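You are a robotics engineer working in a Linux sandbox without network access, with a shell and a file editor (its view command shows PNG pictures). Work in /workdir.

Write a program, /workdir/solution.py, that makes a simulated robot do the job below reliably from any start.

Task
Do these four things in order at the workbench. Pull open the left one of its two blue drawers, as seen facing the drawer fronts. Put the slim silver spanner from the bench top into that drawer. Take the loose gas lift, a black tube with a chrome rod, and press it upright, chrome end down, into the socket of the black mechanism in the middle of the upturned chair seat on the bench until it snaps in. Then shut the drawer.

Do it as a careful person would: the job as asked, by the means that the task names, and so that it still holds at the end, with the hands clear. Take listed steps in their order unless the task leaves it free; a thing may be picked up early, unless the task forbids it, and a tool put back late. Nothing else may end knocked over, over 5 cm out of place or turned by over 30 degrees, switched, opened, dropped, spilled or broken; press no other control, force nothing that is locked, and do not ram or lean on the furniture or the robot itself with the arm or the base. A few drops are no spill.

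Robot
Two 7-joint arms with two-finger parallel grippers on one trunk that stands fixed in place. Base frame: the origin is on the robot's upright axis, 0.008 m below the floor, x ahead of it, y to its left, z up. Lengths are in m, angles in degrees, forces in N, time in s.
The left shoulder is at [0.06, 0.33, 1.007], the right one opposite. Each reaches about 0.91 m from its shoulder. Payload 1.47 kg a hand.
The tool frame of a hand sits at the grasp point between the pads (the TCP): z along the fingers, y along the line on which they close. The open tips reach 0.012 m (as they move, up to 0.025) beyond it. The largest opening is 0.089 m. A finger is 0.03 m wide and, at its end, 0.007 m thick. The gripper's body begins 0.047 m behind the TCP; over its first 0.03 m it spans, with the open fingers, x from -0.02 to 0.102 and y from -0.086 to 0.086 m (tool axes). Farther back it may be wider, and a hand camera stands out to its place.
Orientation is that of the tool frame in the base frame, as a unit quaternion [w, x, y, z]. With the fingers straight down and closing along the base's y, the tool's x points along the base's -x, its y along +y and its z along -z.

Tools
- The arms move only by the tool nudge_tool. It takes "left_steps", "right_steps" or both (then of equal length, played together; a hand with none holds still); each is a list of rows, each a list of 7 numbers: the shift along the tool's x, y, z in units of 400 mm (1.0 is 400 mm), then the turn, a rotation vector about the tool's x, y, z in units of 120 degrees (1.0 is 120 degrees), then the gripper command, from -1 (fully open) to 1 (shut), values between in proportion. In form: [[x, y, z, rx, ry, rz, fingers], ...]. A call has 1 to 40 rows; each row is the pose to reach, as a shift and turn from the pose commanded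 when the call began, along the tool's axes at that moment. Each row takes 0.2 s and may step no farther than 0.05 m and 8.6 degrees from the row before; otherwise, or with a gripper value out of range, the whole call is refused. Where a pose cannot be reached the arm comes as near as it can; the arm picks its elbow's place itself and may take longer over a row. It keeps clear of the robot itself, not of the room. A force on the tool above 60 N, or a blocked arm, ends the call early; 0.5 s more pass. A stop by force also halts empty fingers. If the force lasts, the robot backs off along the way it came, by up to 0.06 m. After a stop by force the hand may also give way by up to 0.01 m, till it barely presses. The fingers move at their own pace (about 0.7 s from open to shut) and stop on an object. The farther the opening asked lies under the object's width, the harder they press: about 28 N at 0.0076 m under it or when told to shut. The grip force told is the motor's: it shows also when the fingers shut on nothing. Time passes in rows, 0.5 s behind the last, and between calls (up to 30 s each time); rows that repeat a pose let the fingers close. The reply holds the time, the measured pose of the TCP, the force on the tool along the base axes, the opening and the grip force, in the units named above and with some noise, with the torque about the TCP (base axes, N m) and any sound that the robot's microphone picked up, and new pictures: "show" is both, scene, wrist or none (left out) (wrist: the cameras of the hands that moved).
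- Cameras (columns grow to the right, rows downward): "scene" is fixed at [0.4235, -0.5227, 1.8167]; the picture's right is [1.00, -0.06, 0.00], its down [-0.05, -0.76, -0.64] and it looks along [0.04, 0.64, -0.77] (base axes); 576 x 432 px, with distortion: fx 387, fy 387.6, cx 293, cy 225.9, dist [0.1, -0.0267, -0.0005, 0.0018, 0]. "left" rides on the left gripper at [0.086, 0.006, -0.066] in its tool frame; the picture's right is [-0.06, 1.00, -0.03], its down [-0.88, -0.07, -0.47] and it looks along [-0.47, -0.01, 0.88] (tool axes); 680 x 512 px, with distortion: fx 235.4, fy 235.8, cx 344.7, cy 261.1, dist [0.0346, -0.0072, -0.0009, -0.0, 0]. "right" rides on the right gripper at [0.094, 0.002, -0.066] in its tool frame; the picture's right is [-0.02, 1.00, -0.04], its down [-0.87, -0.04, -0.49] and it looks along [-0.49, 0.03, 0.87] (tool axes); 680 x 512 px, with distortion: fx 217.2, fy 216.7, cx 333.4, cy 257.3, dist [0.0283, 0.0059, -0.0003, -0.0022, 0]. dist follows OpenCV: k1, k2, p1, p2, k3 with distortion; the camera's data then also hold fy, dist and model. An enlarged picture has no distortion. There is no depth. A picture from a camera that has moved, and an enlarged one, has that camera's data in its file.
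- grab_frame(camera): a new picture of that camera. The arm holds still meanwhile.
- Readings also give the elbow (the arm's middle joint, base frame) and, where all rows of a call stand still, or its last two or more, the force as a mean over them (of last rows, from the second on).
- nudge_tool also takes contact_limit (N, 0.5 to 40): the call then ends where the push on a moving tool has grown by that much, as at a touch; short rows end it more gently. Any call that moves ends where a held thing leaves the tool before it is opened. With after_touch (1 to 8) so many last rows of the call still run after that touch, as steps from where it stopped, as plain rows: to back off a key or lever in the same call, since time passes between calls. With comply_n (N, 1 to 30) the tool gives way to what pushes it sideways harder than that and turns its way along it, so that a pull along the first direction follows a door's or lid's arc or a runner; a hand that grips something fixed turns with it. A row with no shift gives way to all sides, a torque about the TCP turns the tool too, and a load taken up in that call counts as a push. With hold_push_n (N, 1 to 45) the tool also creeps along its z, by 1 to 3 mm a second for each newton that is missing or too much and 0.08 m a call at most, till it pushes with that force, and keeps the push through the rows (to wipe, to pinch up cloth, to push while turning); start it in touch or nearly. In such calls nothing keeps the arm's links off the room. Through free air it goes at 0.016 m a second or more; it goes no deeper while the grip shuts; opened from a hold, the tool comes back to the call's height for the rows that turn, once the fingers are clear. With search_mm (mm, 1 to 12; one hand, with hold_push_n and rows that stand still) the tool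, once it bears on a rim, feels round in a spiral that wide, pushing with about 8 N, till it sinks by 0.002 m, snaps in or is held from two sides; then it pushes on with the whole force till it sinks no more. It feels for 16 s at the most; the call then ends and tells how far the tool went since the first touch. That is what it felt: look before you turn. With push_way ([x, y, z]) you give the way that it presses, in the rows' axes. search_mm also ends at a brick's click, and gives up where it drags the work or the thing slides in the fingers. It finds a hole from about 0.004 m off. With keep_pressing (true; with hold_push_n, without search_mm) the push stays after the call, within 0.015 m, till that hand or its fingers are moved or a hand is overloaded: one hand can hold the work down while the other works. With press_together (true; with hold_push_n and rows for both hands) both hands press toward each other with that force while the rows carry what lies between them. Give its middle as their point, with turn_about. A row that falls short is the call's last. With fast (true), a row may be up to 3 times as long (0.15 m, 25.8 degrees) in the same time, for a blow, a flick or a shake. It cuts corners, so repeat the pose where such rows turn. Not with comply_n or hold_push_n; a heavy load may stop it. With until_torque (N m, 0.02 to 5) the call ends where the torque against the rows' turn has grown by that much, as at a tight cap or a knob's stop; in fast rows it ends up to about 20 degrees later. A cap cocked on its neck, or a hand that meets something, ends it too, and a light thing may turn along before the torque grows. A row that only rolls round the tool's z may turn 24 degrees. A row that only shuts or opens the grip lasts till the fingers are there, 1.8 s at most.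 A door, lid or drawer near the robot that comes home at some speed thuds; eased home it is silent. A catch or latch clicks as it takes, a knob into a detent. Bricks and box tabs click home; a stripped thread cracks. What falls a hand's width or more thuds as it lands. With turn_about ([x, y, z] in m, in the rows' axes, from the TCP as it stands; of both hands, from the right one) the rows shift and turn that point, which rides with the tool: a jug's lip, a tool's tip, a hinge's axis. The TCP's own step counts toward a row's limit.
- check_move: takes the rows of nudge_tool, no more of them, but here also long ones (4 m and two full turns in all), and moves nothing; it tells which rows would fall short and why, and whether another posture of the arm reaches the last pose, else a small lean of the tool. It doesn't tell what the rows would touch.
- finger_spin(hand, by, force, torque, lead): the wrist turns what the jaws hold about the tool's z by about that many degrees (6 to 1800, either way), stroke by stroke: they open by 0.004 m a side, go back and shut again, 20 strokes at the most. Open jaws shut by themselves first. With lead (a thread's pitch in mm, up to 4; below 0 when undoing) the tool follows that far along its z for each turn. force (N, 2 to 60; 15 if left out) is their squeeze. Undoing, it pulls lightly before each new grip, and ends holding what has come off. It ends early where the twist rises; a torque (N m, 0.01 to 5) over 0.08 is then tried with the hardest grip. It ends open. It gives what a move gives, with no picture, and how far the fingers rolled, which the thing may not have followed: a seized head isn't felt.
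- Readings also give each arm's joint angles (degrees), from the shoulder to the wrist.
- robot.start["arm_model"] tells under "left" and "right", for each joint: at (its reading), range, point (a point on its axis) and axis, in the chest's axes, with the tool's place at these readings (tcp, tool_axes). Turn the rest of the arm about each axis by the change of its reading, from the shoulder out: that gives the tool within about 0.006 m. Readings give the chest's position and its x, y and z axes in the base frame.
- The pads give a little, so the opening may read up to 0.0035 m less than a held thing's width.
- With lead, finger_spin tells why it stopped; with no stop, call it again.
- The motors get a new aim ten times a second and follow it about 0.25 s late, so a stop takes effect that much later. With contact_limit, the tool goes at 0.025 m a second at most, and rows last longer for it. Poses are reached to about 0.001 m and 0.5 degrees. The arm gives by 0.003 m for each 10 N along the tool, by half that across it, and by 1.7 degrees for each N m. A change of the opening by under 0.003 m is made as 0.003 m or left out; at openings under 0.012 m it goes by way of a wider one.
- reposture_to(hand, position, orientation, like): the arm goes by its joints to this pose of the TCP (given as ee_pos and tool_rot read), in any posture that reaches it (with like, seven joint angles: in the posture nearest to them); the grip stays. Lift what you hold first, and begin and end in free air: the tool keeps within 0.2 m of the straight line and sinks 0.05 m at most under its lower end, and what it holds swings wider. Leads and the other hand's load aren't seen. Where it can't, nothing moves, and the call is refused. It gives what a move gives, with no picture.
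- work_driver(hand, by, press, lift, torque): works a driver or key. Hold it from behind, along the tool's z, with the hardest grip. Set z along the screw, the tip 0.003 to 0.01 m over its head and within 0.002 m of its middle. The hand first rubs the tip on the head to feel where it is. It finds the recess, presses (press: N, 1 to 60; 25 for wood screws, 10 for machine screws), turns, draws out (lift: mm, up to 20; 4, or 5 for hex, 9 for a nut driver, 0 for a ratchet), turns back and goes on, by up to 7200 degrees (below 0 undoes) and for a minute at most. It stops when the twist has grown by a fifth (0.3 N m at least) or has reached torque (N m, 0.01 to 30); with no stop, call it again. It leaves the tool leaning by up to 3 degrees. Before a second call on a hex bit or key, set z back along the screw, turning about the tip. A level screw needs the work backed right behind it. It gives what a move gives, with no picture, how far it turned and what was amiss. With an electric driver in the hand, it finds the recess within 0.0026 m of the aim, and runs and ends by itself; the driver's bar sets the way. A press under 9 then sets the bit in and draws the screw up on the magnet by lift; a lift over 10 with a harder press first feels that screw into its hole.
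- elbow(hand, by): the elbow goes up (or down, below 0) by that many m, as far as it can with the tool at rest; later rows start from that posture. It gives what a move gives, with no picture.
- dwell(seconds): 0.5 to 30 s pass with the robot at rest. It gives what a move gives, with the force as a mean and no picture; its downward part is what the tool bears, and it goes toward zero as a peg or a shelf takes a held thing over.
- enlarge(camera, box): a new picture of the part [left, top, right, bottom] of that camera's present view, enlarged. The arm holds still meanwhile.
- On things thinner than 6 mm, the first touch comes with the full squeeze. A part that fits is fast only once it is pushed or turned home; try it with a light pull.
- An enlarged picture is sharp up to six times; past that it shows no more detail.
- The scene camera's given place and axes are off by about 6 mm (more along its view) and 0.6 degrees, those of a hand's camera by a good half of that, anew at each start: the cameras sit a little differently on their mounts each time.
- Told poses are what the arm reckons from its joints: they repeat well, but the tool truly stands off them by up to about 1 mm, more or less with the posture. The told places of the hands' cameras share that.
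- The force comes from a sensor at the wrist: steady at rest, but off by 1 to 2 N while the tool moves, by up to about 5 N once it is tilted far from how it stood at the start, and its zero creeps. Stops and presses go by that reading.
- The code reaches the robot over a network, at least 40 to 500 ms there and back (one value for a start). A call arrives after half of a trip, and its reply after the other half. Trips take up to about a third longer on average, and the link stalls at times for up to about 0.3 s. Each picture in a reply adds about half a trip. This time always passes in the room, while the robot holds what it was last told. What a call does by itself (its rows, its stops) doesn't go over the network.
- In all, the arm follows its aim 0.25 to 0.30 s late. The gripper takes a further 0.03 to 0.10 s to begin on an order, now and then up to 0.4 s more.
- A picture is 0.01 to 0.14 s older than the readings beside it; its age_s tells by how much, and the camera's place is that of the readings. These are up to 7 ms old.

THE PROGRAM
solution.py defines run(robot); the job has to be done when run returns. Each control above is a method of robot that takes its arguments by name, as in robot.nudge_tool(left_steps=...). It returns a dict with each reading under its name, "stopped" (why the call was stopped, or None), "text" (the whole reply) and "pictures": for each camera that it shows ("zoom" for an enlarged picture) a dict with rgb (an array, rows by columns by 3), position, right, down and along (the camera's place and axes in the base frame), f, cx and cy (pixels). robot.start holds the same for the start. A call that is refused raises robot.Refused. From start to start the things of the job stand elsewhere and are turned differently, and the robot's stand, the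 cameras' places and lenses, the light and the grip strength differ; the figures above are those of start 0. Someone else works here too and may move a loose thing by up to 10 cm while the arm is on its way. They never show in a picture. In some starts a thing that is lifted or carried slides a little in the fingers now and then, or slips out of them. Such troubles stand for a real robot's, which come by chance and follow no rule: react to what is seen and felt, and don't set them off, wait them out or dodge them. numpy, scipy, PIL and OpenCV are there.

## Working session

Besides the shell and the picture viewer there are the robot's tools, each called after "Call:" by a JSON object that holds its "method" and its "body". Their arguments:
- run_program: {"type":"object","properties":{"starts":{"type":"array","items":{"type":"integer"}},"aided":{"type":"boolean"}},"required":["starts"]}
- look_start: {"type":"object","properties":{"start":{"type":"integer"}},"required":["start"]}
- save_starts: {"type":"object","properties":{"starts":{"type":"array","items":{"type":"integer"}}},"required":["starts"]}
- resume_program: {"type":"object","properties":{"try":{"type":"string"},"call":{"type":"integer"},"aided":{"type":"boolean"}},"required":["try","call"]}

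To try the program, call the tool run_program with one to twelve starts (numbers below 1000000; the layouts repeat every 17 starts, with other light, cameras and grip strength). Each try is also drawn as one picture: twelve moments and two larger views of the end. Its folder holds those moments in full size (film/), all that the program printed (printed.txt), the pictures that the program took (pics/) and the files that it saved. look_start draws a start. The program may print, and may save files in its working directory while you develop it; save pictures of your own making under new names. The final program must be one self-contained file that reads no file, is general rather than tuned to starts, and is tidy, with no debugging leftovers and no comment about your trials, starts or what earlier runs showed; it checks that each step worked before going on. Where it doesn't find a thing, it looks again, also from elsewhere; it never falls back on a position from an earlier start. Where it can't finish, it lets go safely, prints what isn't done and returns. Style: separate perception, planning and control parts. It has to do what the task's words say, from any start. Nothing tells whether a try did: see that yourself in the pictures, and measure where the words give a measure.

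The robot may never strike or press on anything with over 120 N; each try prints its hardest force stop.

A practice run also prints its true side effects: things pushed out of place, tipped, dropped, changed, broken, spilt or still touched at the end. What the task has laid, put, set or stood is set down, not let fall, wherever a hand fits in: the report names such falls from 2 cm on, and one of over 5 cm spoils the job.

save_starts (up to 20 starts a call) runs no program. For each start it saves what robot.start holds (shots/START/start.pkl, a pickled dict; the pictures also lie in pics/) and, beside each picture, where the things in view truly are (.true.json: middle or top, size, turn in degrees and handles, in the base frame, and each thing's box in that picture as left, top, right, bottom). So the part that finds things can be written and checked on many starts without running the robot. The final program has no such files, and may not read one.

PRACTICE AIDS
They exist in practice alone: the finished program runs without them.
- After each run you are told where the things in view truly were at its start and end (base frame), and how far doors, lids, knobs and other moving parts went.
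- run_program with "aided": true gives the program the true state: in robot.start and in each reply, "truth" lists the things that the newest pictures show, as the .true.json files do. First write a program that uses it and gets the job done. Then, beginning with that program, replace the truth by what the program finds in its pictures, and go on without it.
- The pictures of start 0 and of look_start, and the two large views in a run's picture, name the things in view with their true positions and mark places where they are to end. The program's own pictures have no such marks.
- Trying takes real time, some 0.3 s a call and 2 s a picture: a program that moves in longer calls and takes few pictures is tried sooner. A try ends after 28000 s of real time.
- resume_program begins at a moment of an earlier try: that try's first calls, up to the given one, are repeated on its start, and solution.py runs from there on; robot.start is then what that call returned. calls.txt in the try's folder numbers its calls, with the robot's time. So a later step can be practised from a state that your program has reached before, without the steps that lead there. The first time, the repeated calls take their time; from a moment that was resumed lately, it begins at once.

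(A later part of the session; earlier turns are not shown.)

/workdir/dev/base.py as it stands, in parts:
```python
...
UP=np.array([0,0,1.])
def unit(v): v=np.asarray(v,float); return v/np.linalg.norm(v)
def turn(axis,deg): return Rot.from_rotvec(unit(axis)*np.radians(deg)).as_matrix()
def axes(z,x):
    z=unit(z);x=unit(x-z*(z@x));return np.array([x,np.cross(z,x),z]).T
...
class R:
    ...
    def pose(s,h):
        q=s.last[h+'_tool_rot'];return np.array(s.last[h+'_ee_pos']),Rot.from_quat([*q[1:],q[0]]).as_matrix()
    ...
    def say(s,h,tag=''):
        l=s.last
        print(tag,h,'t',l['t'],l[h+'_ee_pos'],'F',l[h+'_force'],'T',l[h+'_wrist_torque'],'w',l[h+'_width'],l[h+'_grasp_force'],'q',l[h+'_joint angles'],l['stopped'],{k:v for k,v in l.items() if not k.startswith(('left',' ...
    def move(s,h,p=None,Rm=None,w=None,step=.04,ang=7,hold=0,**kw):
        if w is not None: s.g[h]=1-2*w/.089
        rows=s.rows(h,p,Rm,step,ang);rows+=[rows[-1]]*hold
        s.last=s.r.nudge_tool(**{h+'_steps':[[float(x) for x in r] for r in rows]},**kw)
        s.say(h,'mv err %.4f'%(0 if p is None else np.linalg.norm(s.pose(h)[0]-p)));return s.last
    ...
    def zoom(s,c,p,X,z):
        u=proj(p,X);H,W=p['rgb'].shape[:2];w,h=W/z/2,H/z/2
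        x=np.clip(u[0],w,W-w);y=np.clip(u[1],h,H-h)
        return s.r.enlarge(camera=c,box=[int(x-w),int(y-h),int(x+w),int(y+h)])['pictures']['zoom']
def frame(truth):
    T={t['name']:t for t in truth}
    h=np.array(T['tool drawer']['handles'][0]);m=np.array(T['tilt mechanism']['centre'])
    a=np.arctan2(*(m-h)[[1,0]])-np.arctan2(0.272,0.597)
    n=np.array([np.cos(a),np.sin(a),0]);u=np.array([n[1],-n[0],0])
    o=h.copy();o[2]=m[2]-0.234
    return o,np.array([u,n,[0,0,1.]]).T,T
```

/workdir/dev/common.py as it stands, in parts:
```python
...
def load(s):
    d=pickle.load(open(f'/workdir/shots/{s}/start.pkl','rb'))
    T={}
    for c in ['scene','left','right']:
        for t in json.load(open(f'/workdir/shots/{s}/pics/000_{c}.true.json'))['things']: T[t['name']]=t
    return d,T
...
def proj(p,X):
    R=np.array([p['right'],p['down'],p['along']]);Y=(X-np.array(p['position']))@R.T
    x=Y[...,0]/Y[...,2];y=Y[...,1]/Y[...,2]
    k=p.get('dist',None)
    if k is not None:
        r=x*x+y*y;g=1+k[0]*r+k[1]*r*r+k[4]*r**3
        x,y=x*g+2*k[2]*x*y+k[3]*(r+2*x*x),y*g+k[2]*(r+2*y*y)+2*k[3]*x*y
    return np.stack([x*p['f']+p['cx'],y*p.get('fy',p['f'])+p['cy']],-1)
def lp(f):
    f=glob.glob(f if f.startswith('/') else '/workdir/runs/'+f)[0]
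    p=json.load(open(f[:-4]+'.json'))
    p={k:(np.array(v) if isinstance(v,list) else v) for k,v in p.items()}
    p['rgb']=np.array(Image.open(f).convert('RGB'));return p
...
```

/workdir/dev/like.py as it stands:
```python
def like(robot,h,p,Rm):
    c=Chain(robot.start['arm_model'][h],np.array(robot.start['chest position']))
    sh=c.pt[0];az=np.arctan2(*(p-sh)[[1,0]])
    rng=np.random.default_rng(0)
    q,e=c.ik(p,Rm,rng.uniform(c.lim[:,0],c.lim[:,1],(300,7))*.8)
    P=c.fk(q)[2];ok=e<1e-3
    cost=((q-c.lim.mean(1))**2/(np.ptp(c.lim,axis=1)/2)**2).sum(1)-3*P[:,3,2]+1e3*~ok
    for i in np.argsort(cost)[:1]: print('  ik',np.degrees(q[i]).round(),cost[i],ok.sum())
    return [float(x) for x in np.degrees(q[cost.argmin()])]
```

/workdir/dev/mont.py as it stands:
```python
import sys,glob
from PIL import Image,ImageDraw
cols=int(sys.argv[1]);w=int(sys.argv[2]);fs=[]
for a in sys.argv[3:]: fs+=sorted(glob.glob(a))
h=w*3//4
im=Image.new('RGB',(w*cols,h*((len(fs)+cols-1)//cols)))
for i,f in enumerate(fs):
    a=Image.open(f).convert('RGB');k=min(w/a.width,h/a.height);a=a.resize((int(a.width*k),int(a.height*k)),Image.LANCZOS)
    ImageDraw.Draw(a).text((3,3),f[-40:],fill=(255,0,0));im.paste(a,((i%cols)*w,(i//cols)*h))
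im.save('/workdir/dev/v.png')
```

Call:
{"method": "resume_program", "body": {"try": "003_start0", "call": 25, "aided": true}}

```text
start 0: the program ran to its end; ended at 74 s after 26 calls; force stops 1, the hardest at 92 N; side effects: bench mech lift tube is still touched; picture: runs/004_start0/film.png
truly, at the start (base frame, m): tool drawer middle [0.726, 0.134, 0.632], slid to 0.0 (shut 0.0, open 0.36); spanner middle [0.68, 0.037, 0.762], turned 25.0 degrees; tilt mechanism middle [0.864, 0.588, 0.992], turned -52.0 degrees
truly, at the end (base frame, m): tool drawer middle [0.564, 0.006, 0.632], slid to 0.2064 (shut 0.0, open 0.36); spanner middle [0.58, -0.11, 0.611], turned -52.0 degrees; inside of the tool drawer top [0.592, 0.028, 0.604], turned 38.0 degrees; tilt mechanism middle [0.864, 0.588, 0.992], turned -52.0 degrees; gas lift tube of the bench seat middle [0.745, 0.122, 0.8], slid to -0.0 (shut -0.1, open 0.0); gas lift middle [0.63, 0.267, 0.793], turned 37.0 degrees; adjustable spanner middle [0.698, 0.007, 0.611], turned 154.0 degrees; screwdriver middle [0.923, 0.218, 0.77], turned 73.0 degrees; short screw middle [0.922, 0.048, 0.766], turned 14.0 degrees; short screw middle [0.939, 0.076, 0.766], turned 61.0 degrees; flat screwdriver middle [0.485, 0.104, 0.619], turned 136.0 degrees; long screw middle [0.973, 0.071, 0.766], turned -129.0 degrees; parts tray middle [0.966, 0.048, 0.771], turned 154.0 degrees; long screw middle [0.963, 0.037, 0.766], turned -176.0 degrees; left-hand loop armrest middle [0.624, 0.5, 0.883], turned -52.0 degrees; long screw middle [0.995, 0.01, 0.766], turned 90.0 degrees
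truly, parts that move: tool drawer slides from 0 (shut) to 360 (open) mm: 0 at the start, 0 to 212 on the way, 206.4 at the end; gas lift tube of the bench seat slides from -100 (shut) to 0 (open) mm: -0 at the start, -0 to -0 on the way, -0 at the end; third swivel hood of the base turns from 0 (shut) to 360 (open) degrees: -0 at the start, -0 to -0 on the way, -0 at the end; third twin wheel of the base turns from 0 (shut) to 360 (open) degrees: 0 at the start, 0 to 0 on the way, 0 at the end
t t 42.4 [0.6799, 0.0379, 0.8019] F [0.0, 0.1, -0.6] T [-0.01, 0.0, -0.01] w 0.0135 27.9 q [20.2, 54.8, 8.8, 62.4, -8.0, 63.4, 53.7] None {}
dwell left t 43.6 [0.6803, 0.0373, 0.8018] F [0.2, 0.0, -0.7] T [0.0, 0.04, 0.0] w 0.0135 27.7 q [20.2, 54.9, 8.8, 62.1, -8.0, 63.4, 53.7] None {}
mv err 0.0004 left t 45.4 [0.5775, -0.111, 0.8078] F [0.2, 0.0, -0.4] T [0.01, 0.04, -0.01] w 0.0135 27.6 q [34.8, 52.8, 9.4, 65.0, -8.4, 62.8, 69.2] None {}
mv err 0.0002 left t 48.3 [0.5778, -0.1106, 0.8082] F [0.1, 0.1, -0.7] T [-0.01, 0.01, 0.01] w 0.0135 28.2 q [27.5, 54.5, 22.0, 64.7, -19.9, 64.2, -2.0] None {}
mv err 0.0158 left t 56.4 [0.5778, -0.1101, 0.6338] F [0.0, -0.2, 0.2] T [-0.02, 0.04, -0.01] w 0.0135 27.7 q [30.2, 73.4, 17.7, 59.1, -22.2, 50.2, -1.9] stopped in row 5 (left hand): the force on the tool changed by as much as was asked; the commanded pose now lies on the row's line, as far along as the tool got {}
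mv err 0.0000 left t 57.8 [0.5773, -0.11, 0.6337] F [0.2, 0.4, 0.2] T [-0.06, 0.02, -0.01] w 0.0281 0.0 q [30.4, 73.6, 17.7, 58.6, -22.1, 50.8, -2.0] None {}
mv err 0.0013 left t 60.4 [0.5784, -0.1109, 0.8569] F [0.1, 0.0, 0.0] T [0.0, 0.01, 0.0] w 0.0281 0.0 q [28.7, 51.6, 21.0, 61.1, -17.4, 70.2, -3.8] None {}
mv err 0.0025 left t 63.6 [0.6985, 0.1795, 0.9047] F [0.1, 0.3, 0.0] T [-0.04, 0.01, -0.01] w 0.0889 0.1 q [1.8, 42.0, 18.2, 68.8, -13.0, 71.0, -31.6] None {}
dwell left t 64.8 [0.6985, 0.1795, 0.9046] F [0.0, 0.3, 0.1] T [-0.05, 0.0, -0.01] w 0.0889 0.1 q [1.8, 42.0, 18.2, 68.8, -13.0, 71.0, -31.6] None {}
mv err 0.0008 left t 66.2 [0.6997, 0.1792, 0.8128] F [-0.1, 0.2, -0.2] T [-0.03, -0.02, -0.01] w 0.0889 0.0 q [0.4, 48.2, 19.2, 74.2, -16.1, 60.4, -30.0] None {}
mv err 0.0009 left t 68.0 [0.701, 0.1801, 0.7828] F [-0.1, 0.2, 0.3] T [-0.03, -0.02, -0.01] w 0.0889 0.0 q [0.7, 50.9, 18.4, 74.6, -16.7, 57.3, -29.7] None {}
mv err 0.0000 left t 69.7 [0.7019, 0.1806, 0.7854] F [0.7, 0.4, 3.1] T [-0.05, -0.11, -0.04] w 0.0491 27.5 q [0.6, 50.5, 18.4, 75.0, -16.8, 56.9, -29.7] None {}
dwell left t 70.8 [0.7019, 0.1806, 0.7854] F [0.7, 0.4, 3.0] T [-0.04, -0.11, -0.03] w 0.0491 27.9 q [0.6, 50.5, 18.4, 74.9, -16.8, 57.0, -29.7] None {}
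mv err 0.0022 left t 72.3 [0.6995, 0.1791, 0.801] F [-0.2, 0.5, -8.0] T [-0.21, -0.18, -0.01] w 0.0491 27.4 q [0.5, 48.7, 18.7, 75.5, -16.4, 58.2, -29.6] None {}
dwell left t 73.4 [0.6997, 0.179, 0.8007] F [0.0, -0.1, -9.3] T [-0.16, -0.14, -0.01] w 0.0491 26.9 q [0.6, 48.8, 18.7, 75.4, -16.4, 58.3, -29.6] None {}
```

```bash
cd /workdir && cat > dev/e4.py <<'E'
def run(robot):
    r=R(robot)
    o,B,T=frame([{'name':'tool drawer','handles':[[0.563, 0.005, 0.648]]},{'name':'tilt mechanism','centre':[0.864, 0.588, 0.992]}]);u,n,_=B.T
    P=lambda a,b,c:o+B@[a,b,c]
    def dw(): r.last=robot.dwell(seconds=.5);r.say('left','dwell')
    def tr(c='left'):
        x=robot.grab_frame(camera=c);T={t['name']:t for t in x['truth']}
        if 'gas lift' in T and 'gas lift tube of the bench seat' in T:
            a,b=np.array(T['gas lift']['centre']),np.array(T['gas lift tube of the bench seat']['centre']);d=unit(b-a);p,Rm=r.pose('left')
            print('   tip',a-.0985*d,'axis',d,'in hand',(a-.0985*d-p)@Rm,d@Rm);return x['pictures'][c],a-.0985*d,d
        print(list(T));return x['pictures'][c],None,None
    S=np.array([0.858, 0.596,1.026]);d=unit((S-[.06,.33,0])*[1,1,0])
    c=P(.0,.1,.36);v=unit(S+.08*UP-c);Rr=axes(v,UP)@turn([0,1,0],10)
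    p,R0=r.pose('left');tr()
    r.move('left',P(-.15,.12,.12),step=.02);tr()
    Rl=axes(d,UP)
    r.move('left',S-.3*d+.22*UP,Rl,step=.02,ang=4);dw();tr()
    c=P(.1,.0,.36);v=unit(S+.08*UP-c);Rr=axes(v,UP)@turn([0,1,0],10)
    r.move('right',c,Rr)
    r.move('left',S+.225*UP,Rl,step=.02)
    p,tip,ax=tr('right');r.zoom('right',p,S+.2*UP,2.5);r.zoom('right',p,S+.03*UP,6)
    p,_,_=tr('scene');r.zoom('scene',p,S+.03*UP,6);tr()
E
cat dev/base.py dev/kin.py dev/like.py dev/e4.py > solution.py; tail -4 runs/004_start0/calls.txt; head -1 runs/004_start0/printed.txt
```

```text
48 72.3 s nudge_tool
49 73.4 s dwell
50 73.5 s grab_frame
51 73.7 s enlarge
['stopped', 'text', 't', 'left_ee_pos', 'left_tool_rot', 'left_force', 'left_mean force', 'left_wrist_torque', 'left_width', 'left_grasp_force', 'left_joint angles', 'left_elbow', 'right_ee_pos', 'right_tool_rot', 'right_force', 'right_mean force', 'right_wrist_torque', 'right_width', 'right_grasp_force', 'right_joint angles', 'right_elbow', 'chest position', 'chest axes', 'stops so far', 'truth', 'pictures', 'arm_model']
```

Call:
{"method": "resume_program", "body": {"try": "004_start0", "call": 49, "aided": true}}

```text
start 0: the program ran to its end; ended at 93 s after 14 calls; force stops 0; side effects: bench mech lift tube is still touched; picture: runs/005_start0/film.png
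truly, at the start (base frame, m): tool drawer middle [0.726, 0.134, 0.632], slid to 0.0 (shut 0.0, open 0.36); spanner middle [0.68, 0.037, 0.762], turned 25.0 degrees; tilt mechanism middle [0.864, 0.588, 0.992], turned -52.0 degrees
truly, at the end (base frame, m): tool drawer middle [0.564, 0.006, 0.632], slid to 0.2064 (shut 0.0, open 0.36); inside of the tool drawer top [0.592, 0.028, 0.604], turned 38.0 degrees; tilt mechanism middle [0.864, 0.588, 0.992], turned -52.0 degrees; gas lift tube of the bench seat middle [0.858, 0.598, 1.326], slid to 0.0 (shut -0.1, open 0.0); gas lift middle [0.863, 0.601, 1.141], turned 82.0 degrees; tension knob of the bench seat middle [0.91, 0.53, 1.067], turned to 360.0 degrees (shut 0.0, open 1440.0); short screw middle [0.863, 0.72, 0.966], turned -131.0 degrees; short screw middle [0.736, 0.62, 0.966], turned -168.0 degrees; short screw middle [0.993, 0.556, 0.966], turned -57.0 degrees; height lever of the bench seat middle [1.031, 0.727, 1.018], turned to -0.0 degrees (shut 0.0, open 7.0); chair seat middle [0.858, 0.596, 0.93], turned -52.0 degrees; turntable middle [0.858, 0.596, 0.874], turned to -0.0 degrees (shut 0.0, open 360.0); left-hand loop armrest middle [0.624, 0.5, 0.883], turned -52.0 degrees
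truly, parts that move: tool drawer slides from 0 (shut) to 360 (open) mm: 0 at the start, 0 to 206.4 on the way, 206.4 at the end; gas lift tube of the bench seat slides from -100 (shut) to 0 (open) mm: -0 at the start, -0 to -0 on the way, 0 at the end; tension knob of the bench seat turns from 0 (shut) to 1440 (open) degrees: 360 at the start, 360 to 360 on the way, 360 at the end; height lever of the bench seat turns from 0 (shut) to 7 (open) degrees: -0 at the start, -0 to -0 on the way, -0 at the end; turntable turns from 0 (shut) to 360 (open) degrees: -0 at the start, -0 to -0 on the way, -0 at the end
   tip [0.5688 0.3441 0.7893] axis [ 0.621  -0.7829  0.0378] in hand [-0.2108 -0.0006  0.0106] [ 0.9994  0.0024 -0.0342]
mv err 0.0007 left t 76.0 [0.5648, 0.1977, 0.8783] F [0.3, 0.4, -9.3] T [-0.24, -0.11, -0.01] w 0.0491 27.0 q [-7.2, 16.7, 23.6, 112.7, -8.6, 52.2, -30.7] None {}
   tip [0.4352 0.3634 0.8688] axis [ 0.6177 -0.7857  0.0325] in hand [-0.2104 -0.0019  0.0095] [ 0.9995  0.0066 -0.0325]
mv err 0.0018 left t 82.3 [0.5749, 0.5015, 1.2451] F [-0.5, -4.3, -8.0] T [-0.12, 0.16, 0.66] w 0.0491 27.3 q [35.5, -22.2, -39.2, 138.8, 26.8, -38.0, -36.2] None {}
dwell left t 83.4 [0.5751, 0.5014, 1.2448] F [-0.2, -4.0, -7.9] T [-0.13, 0.18, 0.64] w 0.0491 27.8 q [36.0, -22.1, -39.8, 138.9, 26.1, -38.5, -35.5] None {}
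   tip [0.5837 0.5056 1.0345] axis [-0.027  -0.0162  0.9995] in hand [-0.2103 -0.0013  0.0094] [ 0.9995  0.007  -0.0307]
mv err 0.0022 right t 88.1 [0.6252, -0.0757, 1.1182] F [0.0, -1.1, -0.4] T [0.03, -0.02, 0.05] w 0.0889 0.0 q [122.2, -92.3, -79.8, 122.2, -5.2, 6.2, -80.3] None {}
mv err 0.0025 left t 92.7 [0.8567, 0.5976, 1.2525] F [-0.1, -4.3, -8.1] T [-0.13, 0.15, 0.66] w 0.0491 27.2 q [-19.6, 45.8, -9.6, 52.5, -42.2, -11.6, 48.5] None {}
   tip [0.8657 0.6026 1.0425] axis [-0.0272 -0.0163  0.9995] in hand [-0.2099 -0.0018  0.0107] [ 0.9994  0.0064 -0.0337]
   tip [0.8657 0.6026 1.0425] axis [-0.027  -0.0162  0.9995] in hand [-0.2099 -0.0018  0.0107] [ 0.9994  0.0063 -0.0336]
   tip [0.8657 0.6026 1.0425] axis [-0.027  -0.0162  0.9995] in hand [-0.2099 -0.0018  0.0107] [ 0.9994  0.0063 -0.0336]
```

```bash
cd /workdir && cut -c1-260 runs/005_start0/printed.txt | head -3; python3 dev/mont.py 3 560 $(ls runs/004_start0/pics/*.png | tail -5 | sed -n '1p;3p;5p') $(ls runs/005_start0/pics/*.png | tail -6)
```

```text
   tip [0.5688 0.3441 0.7893] axis [ 0.621  -0.7829  0.0378] in hand [-0.2108 -0.0006  0.0106] [ 0.9994  0.0024 -0.0342]
mv err 0.0007 left t 76.0 [0.5648, 0.1977, 0.8783] F [0.3, 0.4, -9.3] T [-0.24, -0.11, -0.01] w 0.0491 27.0 q [-7.2, 16.7, 23.6, 112.7, -8.6, 52.2, -30.7] None {}
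   tip [0.4352 0.3634 0.8688] axis [ 0.6177 -0.7857  0.0325] in hand [-0.2104 -0.0019  0.0095] [ 0.9995  0.0066 -0.0325]
```

View /workdir/dev/v.png

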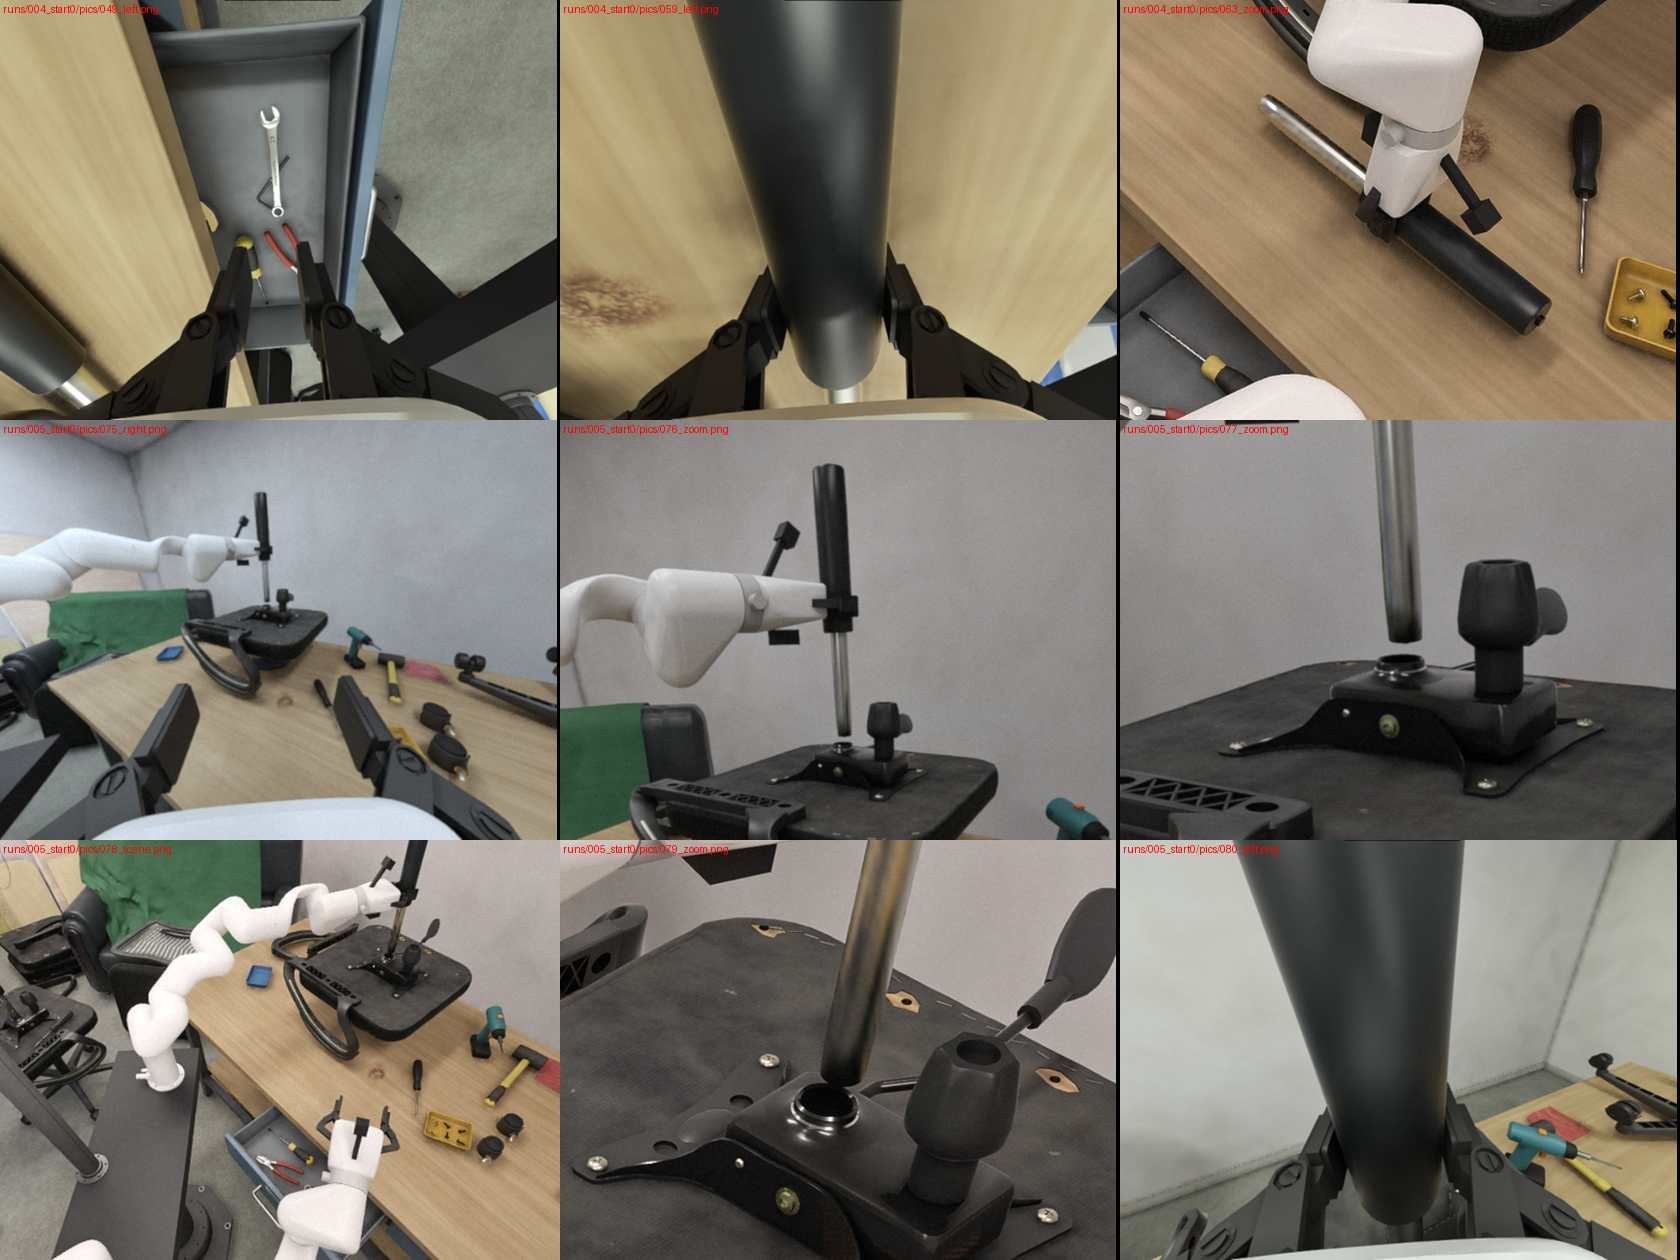

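```bash
cd /workdir && python3 - <<'E'
s=open('dev/e4.py').read()
s=s[:s.index("    c=P(.0,.1")]
s+='''
    _,tip,ax=tr()
    p,Rm=r.pose('left')
    C=Rot.align_vectors([UP],[ax])[0].as_matrix()
    side=np.cross(UP,d)
    r.move('left',S+.008*UP+.002*side-C@(tip-p),C@Rm,step=.005)
    _,tip,ax=tr()
    p,Rm=r.pose('left')
    r.move('left',p-.06*UP,step=.002,contact_limit=8);print(r.last['text'].split('chest axes')[1][60:])
    pr,tip,ax=tr('right');r.zoom('right',pr,S+.03*UP,6)
    r.move('left',hold=5,hold_push_n=20,push_way=[-1,0,0],search_mm=5);print(r.last['text'].split('chest axes')[1][60:])
    pr,tip,ax=tr('right');r.zoom('right',pr,S+.03*UP,6)
    r.move('left',hold=10,hold_push_n=45,push_way=[-1,0,0]);print(r.last['text'].split('chest axes')[1][60:])
    pr,tip,ax=tr('right');r.zoom('right',pr,S+.03*UP,6)
'''
open('dev/e5.py','w').write(s)
E
cat dev/base.py dev/kin.py dev/like.py dev/e5.py > solution.py; tail -8 runs/005_start0/calls.txt
```

```text
56 88.1 s nudge_tool
57 92.7 s nudge_tool
58 92.7 s grab_frame
59 92.9 s enlarge
60 93.0 s enlarge
61 93.1 s grab_frame
62 93.3 s enlarge
63 93.4 s grab_frame
```

Call:
{"method": "resume_program", "body": {"try": "005_start0", "call": 57, "aided": true}}

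```text
start 0: the program ran to its end; ended at 121 s after 12 calls; force stops 0; side effects: bench mech lift tube is still touched; picture: runs/006_start0/film.png
truly, at the start (base frame, m): tool drawer middle [0.726, 0.134, 0.632], slid to 0.0 (shut 0.0, open 0.36); spanner middle [0.68, 0.037, 0.762], turned 25.0 degrees; tilt mechanism middle [0.864, 0.588, 0.992], turned -52.0 degrees
truly, at the end (base frame, m): tool drawer middle [0.564, 0.006, 0.632], slid to 0.2064 (shut 0.0, open 0.36); inside of the tool drawer top [0.592, 0.028, 0.604], turned 38.0 degrees; tilt mechanism middle [0.864, 0.588, 0.992], turned -52.0 degrees; gas lift tube of the bench seat middle [0.858, 0.596, 1.273], slid to -0.0 (shut -0.1, open 0.0); gas lift middle [0.858, 0.596, 1.088], turned 81.0 degrees; tension knob of the bench seat middle [0.909, 0.53, 1.067], turned to 360.0 degrees (shut 0.0, open 1440.0); short screw middle [0.736, 0.621, 0.966], turned -168.0 degrees; short screw middle [0.864, 0.721, 0.966], turned -131.0 degrees; chair seat middle [0.858, 0.596, 0.93], turned -52.0 degrees; short screw middle [0.865, 0.455, 0.966], turned -94.0 degrees; short screw middle [0.993, 0.555, 0.966], turned -57.0 degrees; height lever of the bench seat middle [1.032, 0.726, 1.017], turned to -0.0 degrees (shut 0.0, open 7.0); turntable middle [0.858, 0.596, 0.874], turned to -0.5 degrees (shut 0.0, open 360.0); left-hand loop armrest middle [0.623, 0.501, 0.883], turned -52.0 degrees
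truly, parts that move: tool drawer slides from 0 (shut) to 360 (open) mm: 0 at the start, 0 to 206.4 on the way, 206.4 at the end; gas lift tube of the bench seat slides from -100 (shut) to 0 (open) mm: -0 at the start, -0 to -0 on the way, -0 at the end; tension knob of the bench seat turns from 0 (shut) to 1440 (open) degrees: 360 at the start, 360 to 360 on the way, 360 at the end; height lever of the bench seat turns from 0 (shut) to 7 (open) degrees: -0 at the start, -0 to -0 on the way, -0 at the end; turntable turns from 0 (shut) to 360 (open) degrees: -0 at the start, -0.5 to -0 on the way, -0.5 at the end
   tip [0.8657 0.6026 1.0425] axis [-0.0272 -0.0163  0.9995] in hand [-0.2098 -0.002   0.0106] [ 0.9994  0.0064 -0.0337]
mv err 0.0010 left t 94.0 [0.8543, 0.5965, 1.2431] F [-0.2, -4.2, -8.0] T [-0.1, 0.16, 0.66] w 0.0491 27.3 q [-20.1, 44.2, -8.0, 55.5, -43.1, -11.0, 48.2] None {}
   tip [0.8565 0.598  1.0335] axis [0.0054 0.     1.    ] in hand [-0.2094 -0.0016  0.0102] [ 0.9995  0.0058 -0.0314]
mv err 0.0174 left t 100.2 [0.8537, 0.5957, 1.2005] F [0.5, -4.4, -1.6] T [-0.15, 0.04, 0.63] w 0.0491 27.4 q [-9.9, 46.5, -27.3, 62.2, -32.9, -20.3, 51.1] stopped in row 28 (left hand): the force on the tool changed by as much as was asked; the commanded pose now lies on the row's line, as far along as the tool got {}

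stops so far: 1, the hardest at 92 N
stopped in row 28 (left hand): the force on the tool changed by as much as was asked; the commanded pose now lies on the row's line, as far along as the tool got
   tip [0.8585 0.5965 0.9905] axis [-0.0054  0.0054  1.    ] in hand [-0.2097 -0.0008  0.0114] [ 0.9994  0.001  -0.0348]
mv err 0.0000 left t 117.3 [0.8521, 0.6002, 1.2011] F [0.1, -8.8, 1.0] T [-0.88, 0.18, 0.64] w 0.0491 27.1 q [-12.7, 46.0, -22.9, 61.8, -34.8, -20.0, 51.1] None {'the left tool went since the first touch': [-0.0018, 0.0043, 0.0003]}

stops so far: 1, the hardest at 92 N
   tip [0.8586 0.5948 0.9906] axis [-0.0162  0.0324  0.9993] in hand [-0.2104  0.0005  0.0119] [ 0.9992 -0.0042 -0.0404]
mv err 0.0000 left t 120.8 [0.8537, 0.5939, 1.1976] F [-2.8, -5.8, -1.8] T [-0.08, 0.2, 0.72] w 0.0491 27.4 q [-7.7, 48.6, -31.2, 63.2, -25.6, -25.3, 47.1] stopped in row 11 (left hand): the arm was blocked; the commanded pose is now the measured one {'heard': 'snap'}
, 1.0]]
heard: snap
stops so far: 2, the hardest at 92 N
stopped in row 11 (left hand): the arm was blocked; the commanded pose is now the measured one
   tip [0.858  0.596  0.9895] axis [0. 0. 1.] in hand [-0.2081 -0.0013  0.0007] [0.9998 0.003  0.0196]
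```

```bash
cd /workdir
cd dev; ls ../runs/004_start0/pics/*.png | xargs -n1 basename | tr '\n' ' '; cat > a4.py <<'E'
from common import *
d,T=load(0);o,B=frame(T)
def rect(p,org,ea,eb,ra,rb,res,g=.05):
    A,Bb=np.meshgrid(np.arange(*ra,res),np.arange(rb[1],rb[0],-res))
    X=o+(np.array(org)+A[...,None]*ea+Bb[...,None]*eb)@B.T
    m=proj(p,X).astype('f');im=cv2.remap(p['rgb'],m[...,0],m[...,1],cv2.INTER_CUBIC)
    for a in np.arange(ra[0],ra[1],g):
        for b in np.arange(rb[0],rb[1],g): cv2.circle(im,(round((a-ra[0])/res),round((rb[1]-b)/res)),1 if abs(a)+abs(b)>.01 else 4,(255,0,0),-1)
    return im
e=np.eye(3)
p1=lp('002*/pics/011_right.png');p2=lp('003*/pics/003_right.png');p3=lp('003*/pics/020_right.png');p4=lp('004*/pics/049_left.png')
a=np.hstack([rect(p,[0,.04,0],e[0],e[2],(-.35,.35),(-.25,.05),.001) for p in(p1,p2)])
b=np.hstack([rect(p,[0,0,0],e[0],e[2],(-.35,.35),(-.15,-.05),.001) for p in(p1,p2)])
c=np.hstack([rect(p,[0,-.2064,-.154],e[0],e[1],(-.35,.35),(-.05,.3),.001) for p in(p3,p4)])
d_=np.hstack([rect(p,[0,-.2064,-.05],e[0],e[1],(-.35,.35),(-.05,.15),.001) for p in(p3,p4)])
Image.fromarray(np.vstack([a,b,c,d_])).save('v.png')
E
python3 a4.py
```

```text
036_left.png 044_left.png 045_scene.png 046_zoom.png 049_left.png 052_left.png 059_left.png 062_left.png 063_zoom.png 
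```

View /workdir/dev/v.png

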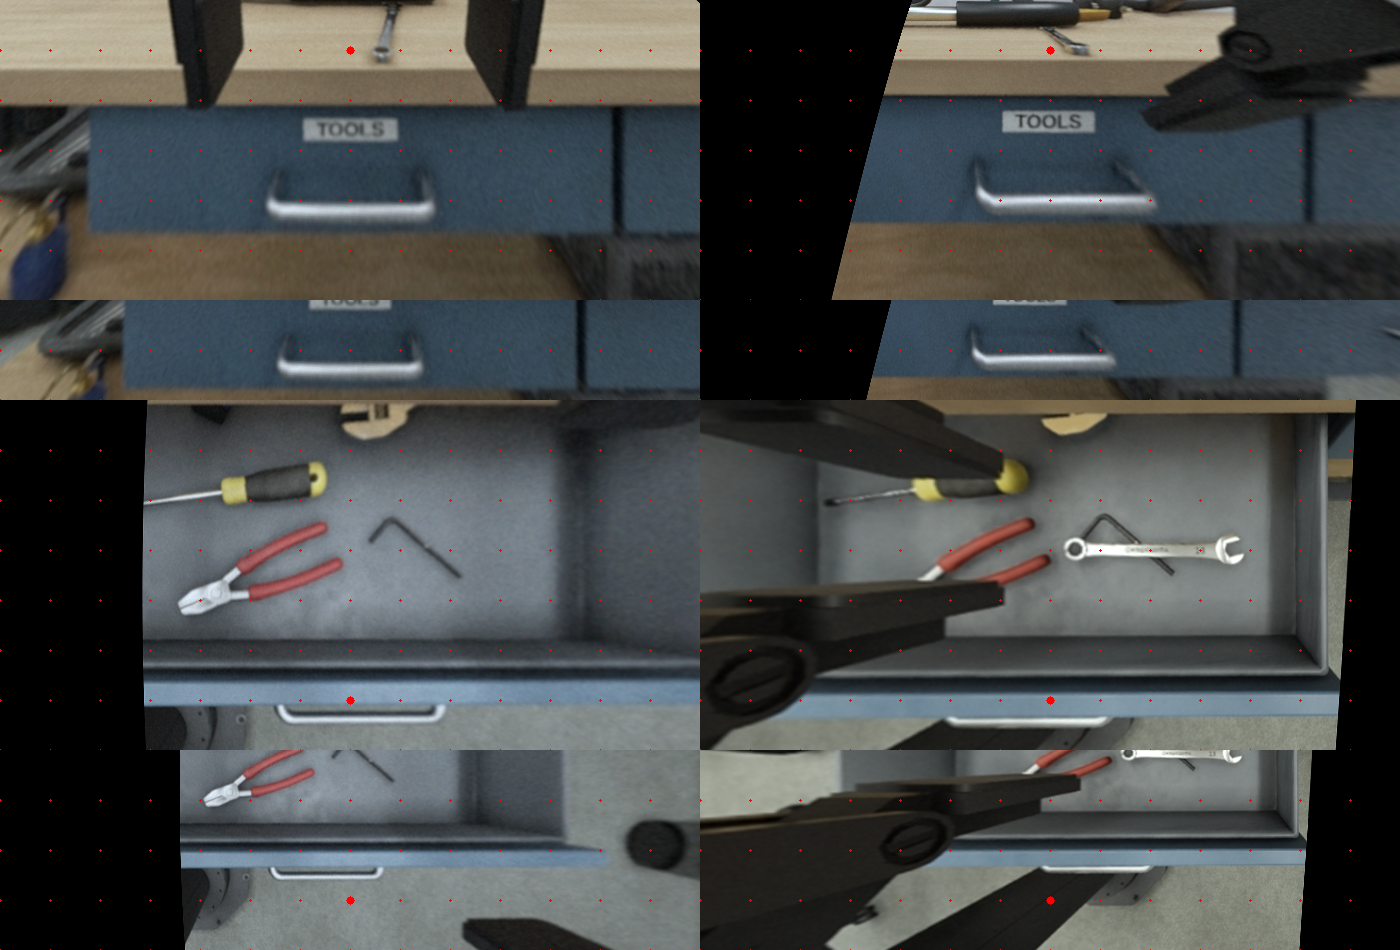

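Call:
{"method": "save_starts", "body": {"starts": [17,18,19,20,21,22,23,24,25,26,27,28,29,30,31,32,33,34,35,36]}}

```text
shots/17: start.pkl, pics/000_scene.true.json, pics/000_right.true.json, pics/000_left.true.json
shots/18: start.pkl, pics/000_scene.true.json, pics/000_right.true.json, pics/000_left.true.json
shots/19: start.pkl, pics/000_scene.true.json, pics/000_right.true.json, pics/000_left.true.json
shots/20: start.pkl, pics/000_scene.true.json, pics/000_right.true.json, pics/000_left.true.json
shots/21: start.pkl, pics/000_scene.true.json, pics/000_right.true.json, pics/000_left.true.json
shots/22: start.pkl, pics/000_scene.true.json, pics/000_right.true.json, pics/000_left.true.json
shots/23: start.pkl, pics/000_scene.true.json, pics/000_right.true.json, pics/000_left.true.json
shots/24: start.pkl, pics/000_scene.true.json, pics/000_right.true.json, pics/000_left.true.json
shots/25: start.pkl, pics/000_scene.true.json, pics/000_right.true.json, pics/000_left.true.json
shots/26: start.pkl, pics/000_scene.true.json, pics/000_right.true.json, pics/000_left.true.json
shots/27: start.pkl, pics/000_scene.true.json, pics/000_right.true.json, pics/000_left.true.json
shots/28: start.pkl, pics/000_scene.true.json, pics/000_right.true.json, pics/000_left.true.json
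shots/29: start.pkl, pics/000_scene.true.json, pics/000_right.true.json, pics/000_left.true.json
shots/30: start.pkl, pics/000_scene.true.json, pics/000_right.true.json, pics/000_left.true.json
shots/31: start.pkl, pics/000_scene.true.json, pics/000_right.true.json, pics/000_left.true.json
shots/32: start.pkl, pics/000_scene.true.json, pics/000_right.true.json, pics/000_left.true.json
shots/33: start.pkl, pics/000_scene.true.json, pics/000_right.true.json, pics/000_left.true.json
shots/34: start.pkl, pics/000_scene.true.json, pics/000_right.true.json, pics/000_left.true.json
shots/35: start.pkl, pics/000_scene.true.json, pics/000_right.true.json, pics/000_left.true.json
shots/36: start.pkl, pics/000_scene.true.json, pics/000_right.true.json, pics/000_left.true.json
```

```bash
cd /workdir/dev; cat > a5.py <<'E'
from common import *
ims=[]
for s in range(37):
    d,T=load(s);o,B=frame(T);out=[]
    for c in('scene','left','right'):
        p=d['pictures'][c]
        def col(X):
            m=proj(p,o+np.array(X)@B.T).round().astype(int);m=np.clip(m,0,np.array(p['rgb'].shape[1::-1])-1);return np.median(p['rgb'][m[:,1],m[:,0]],axis=0)
        w=col([[u,n,0] for u in np.arange(-.2,0,.02) for n in(.06,.1,.14)]);l=np.log(w)
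        out+=['%3d %.2f %.2f'%(w[1],l[0]-l[1],l[1]-l[2])]
    w=col([[u,.034,z] for u in np.arange(-.24,-.1,.01) for z in(-.15,-.14)]);l=np.log(w)
    out+=['%3d %.2f %.2f'%(w[1],l[0]-l[1],l[1]-l[2])]
    if s%2==0 or s in(17,): print(s,o,T['spanner']['yaw'],T['spanner']['size'][0],' | '.join(out))
    if s>=21 and s<33: ims.append(cv2.resize(d['pictures']['right' if s%2 else 'left']['rgb'],(400,300),interpolation=cv2.INTER_AREA))
Image.fromarray(np.vstack([np.hstack(ims[i*4:i*4+4]) for i in range(3)])).save('v.png')
E
python3 a5.py
```

```text
0 [0.563 0.005 0.758] 25.0 0.173 155 0.17 0.25 | 176 0.09 0.28 | 166 0.06 0.16 |  72 -0.26 -0.18
2 [0.574 0.071 0.75 ] 43.0 0.163 192 0.10 0.15 | 196 0.08 0.15 | 153 0.12 0.18 |  64 -0.25 -0.18
4 [0.612 0.066 0.748] 36.0 0.176 161 0.10 0.22 | 168 0.13 0.24 | 190 0.15 0.19 |  74 -0.10 -0.13
6 [0.556 0.064 0.746] 25.0 0.162 203 0.05 0.12 | 189 0.06 0.17 | 199 0.07 0.16 |  84 -0.17 -0.15
8 [0.582 0.113 0.745] 58.0 0.162 210 0.06 0.23 | 199 0.03 0.37 | 193 0.12 0.34 |  80 -0.15 -0.03
10 [0.523 0.164 0.761] 64.0 0.167 162 0.11 0.43 | 141 0.20 0.19 | 175 0.12 0.21 |  67 -0.17 -0.16
12 [ 0.593 -0.036  0.75 ] 46.0 0.183 158 0.09 0.15 | 133 0.16 0.21 | 163 0.11 0.31 |  67 -0.24 -0.20
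14 [0.621 0.014 0.744] 58.0 0.165 205 0.06 0.30 | 191 0.09 0.35 | 178 0.02 0.22 |  69 -0.28 -0.18
16 [0.596 0.077 0.744] 48.0 0.187 185 0.09 0.19 | 176 0.17 0.20 | 212 0.10 0.29 |  93 -0.24 -0.14
17 [0.563 0.005 0.758] 25.0 0.173 171 0.07 0.37 | 197 0.06 0.24 | 184 0.08 0.28 |  76 -0.14 -0.08
18 [0.607 0.112 0.76 ] 64.0 0.164 176 0.09 0.28 | 155 0.15 0.23 | 170 -0.02 0.23 |  74 -0.32 -0.16
20 [0.578 0.001 0.76 ] 35.0 0.165 159 0.08 0.23 | 172 0.21 0.15 | 152 0.05 0.21 |  58 -0.27 -0.18
22 [0.595 0.123 0.744] 52.0 0.182 141 0.08 0.29 | 169 0.10 0.36 | 160 0.18 0.26 |  69 -0.16 -0.16
24 [0.544 0.021 0.742] 29.0 0.177 164 0.14 0.17 | 175 0.06 0.23 | 178 0.10 0.23 |  75 -0.25 -0.15
26 [0.569 0.171 0.754] 38.0 0.179 190 0.12 0.29 | 145 0.12 0.22 | 182 0.14 0.23 |  71 -0.19 -0.09
28 [0.49  0.149 0.751] 47.0 0.18 172 0.14 0.22 | 186 0.17 0.16 | 172 0.10 0.15 |  76 -0.27 -0.27
30 [0.564 0.108 0.753] 58.0 0.175 160 0.12 0.24 | 166 0.13 0.24 | 165 0.10 0.25 |  70 -0.20 -0.11
32 [0.555 0.164 0.748] 44.0 0.17 127 0.13 0.39 | 159 0.16 0.37 | 160 0.07 0.38 |  65 -0.28 -0.02
34 [0.563 0.005 0.758] 25.0 0.173 171 0.16 0.30 | 177 0.11 0.19 | 193 0.13 0.29 |  83 -0.10 -0.06
36 [0.574 0.072 0.75 ] 43.0 0.163 184 0.11 0.12 | 215 0.12 0.15 | 183 0.13 0.24 |  78 -0.20 -0.21
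```

View /workdir/dev/v.png

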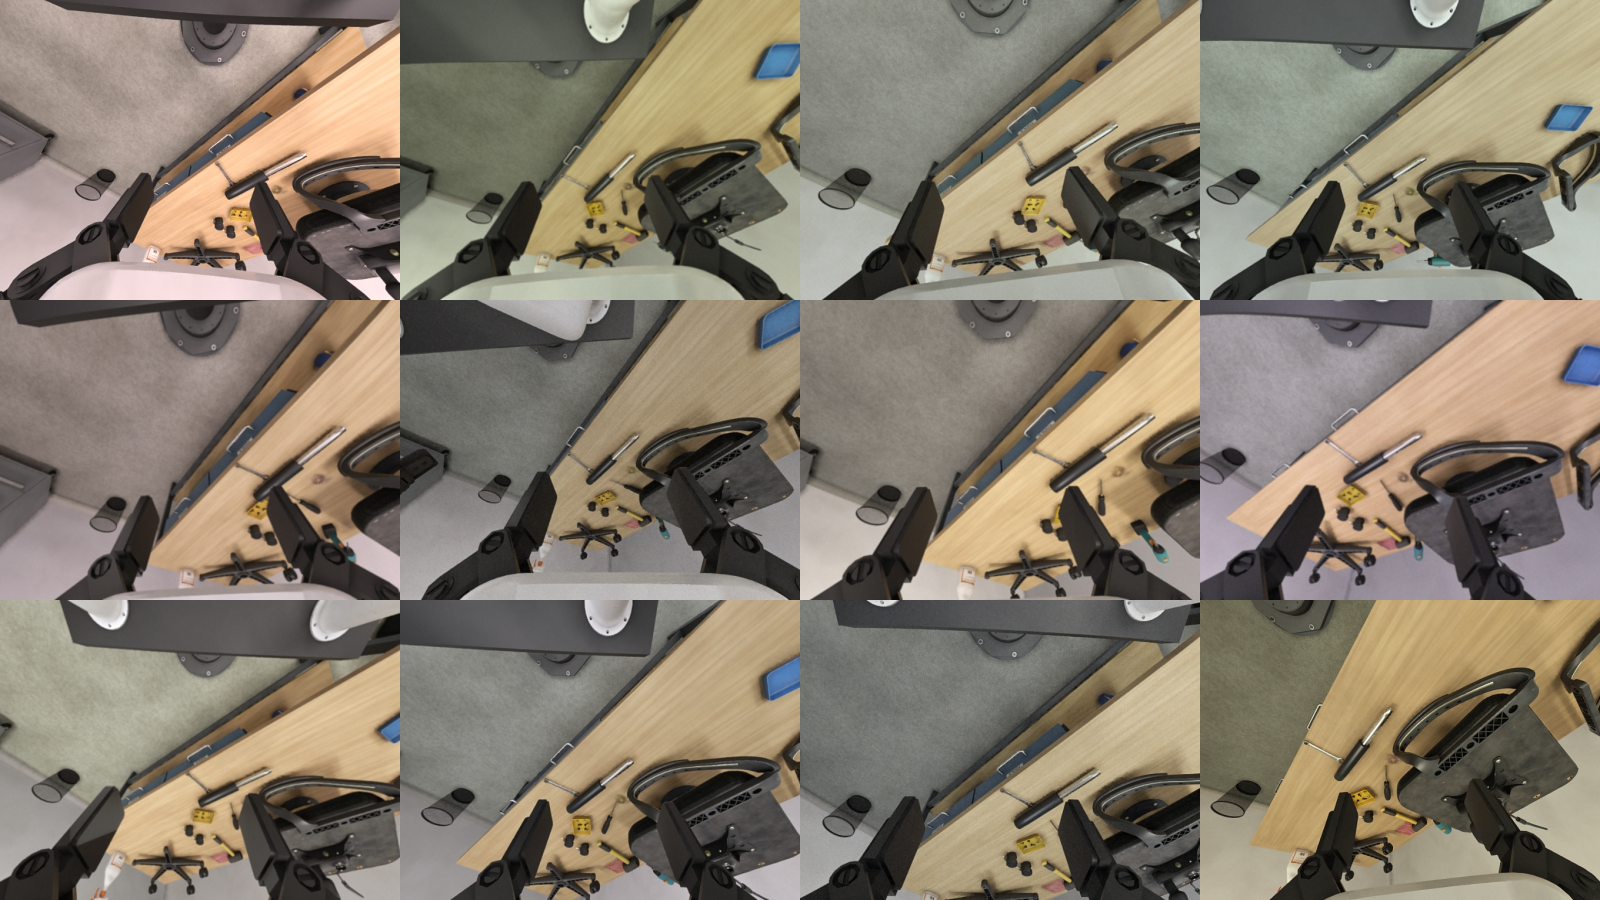

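```bash
cd /workdir/dev; cat > a6.py <<'E'
from common import *
from scipy.spatial.transform import Rotation as Rot
ims=[]
for s in range(12):
    d,T=load(s)
    for c in('left','right'):
        p=d['pictures'][c];q=d[c+'_tool_rot'];R=Rot.from_quat([*q[1:],q[0]]).as_matrix();t=np.array(d[c+'_ee_pos'])
        Y,X=np.meshgrid(np.arange(-.075,.075,.0004),np.arange(.035,-.035,-.0004))
        m=proj(p,t+np.stack([X,Y,X*0+.012],-1)@R.T).astype('f');im=cv2.remap(p['rgb'],m[...,0],m[...,1],cv2.INTER_CUBIC)
        im=(255*(im/255.)**.6).astype('u1')
        for x in(-.015,.015):
            for y in(-.0445,.0445): cv2.circle(im,(round((y+.075)/.0004),round((.035-x)/.0004)),2,(255,0,0),-1)
        ims.append(im)
        if s<4: print(c,(p['position']-t)@R,p['along']@R,p['f'],p['rgb'].shape)
Image.fromarray(np.vstack([np.hstack(ims[i*4:i*4+4]) for i in range(6)])).save('v.png')
E
python3 a6.py
```

```text
left [ 0.0862  0.0059 -0.0655] [-0.4657 -0.0067  0.8849] 235.4 (512, 680, 3)
right [ 0.0945  0.0031 -0.065 ] [-0.4855  0.0267  0.8738] 217.2 (512, 680, 3)
left [ 0.0849  0.0041 -0.0632] [-0.4547 -0.0085  0.8906] 220.1 (512, 680, 3)
right [ 0.0929  0.0005 -0.0643] [-0.473  -0.0148  0.8809] 242.6 (512, 680, 3)
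left [ 0.0879 -0.0014 -0.0667] [-0.5581  0.0336  0.8291] 268.6 (512, 680, 3)
right [ 0.0918 -0.0042 -0.0678] [-0.5638 -0.0191  0.8257] 236.5 (512, 680, 3)
left [ 0.0961 -0.0024 -0.0674] [-0.5637 -0.0315  0.8255] 230.6 (512, 680, 3)
right [ 0.0928 -0.0019 -0.0633] [-0.5126 -0.0286  0.8582] 254.2 (512, 680, 3)
```

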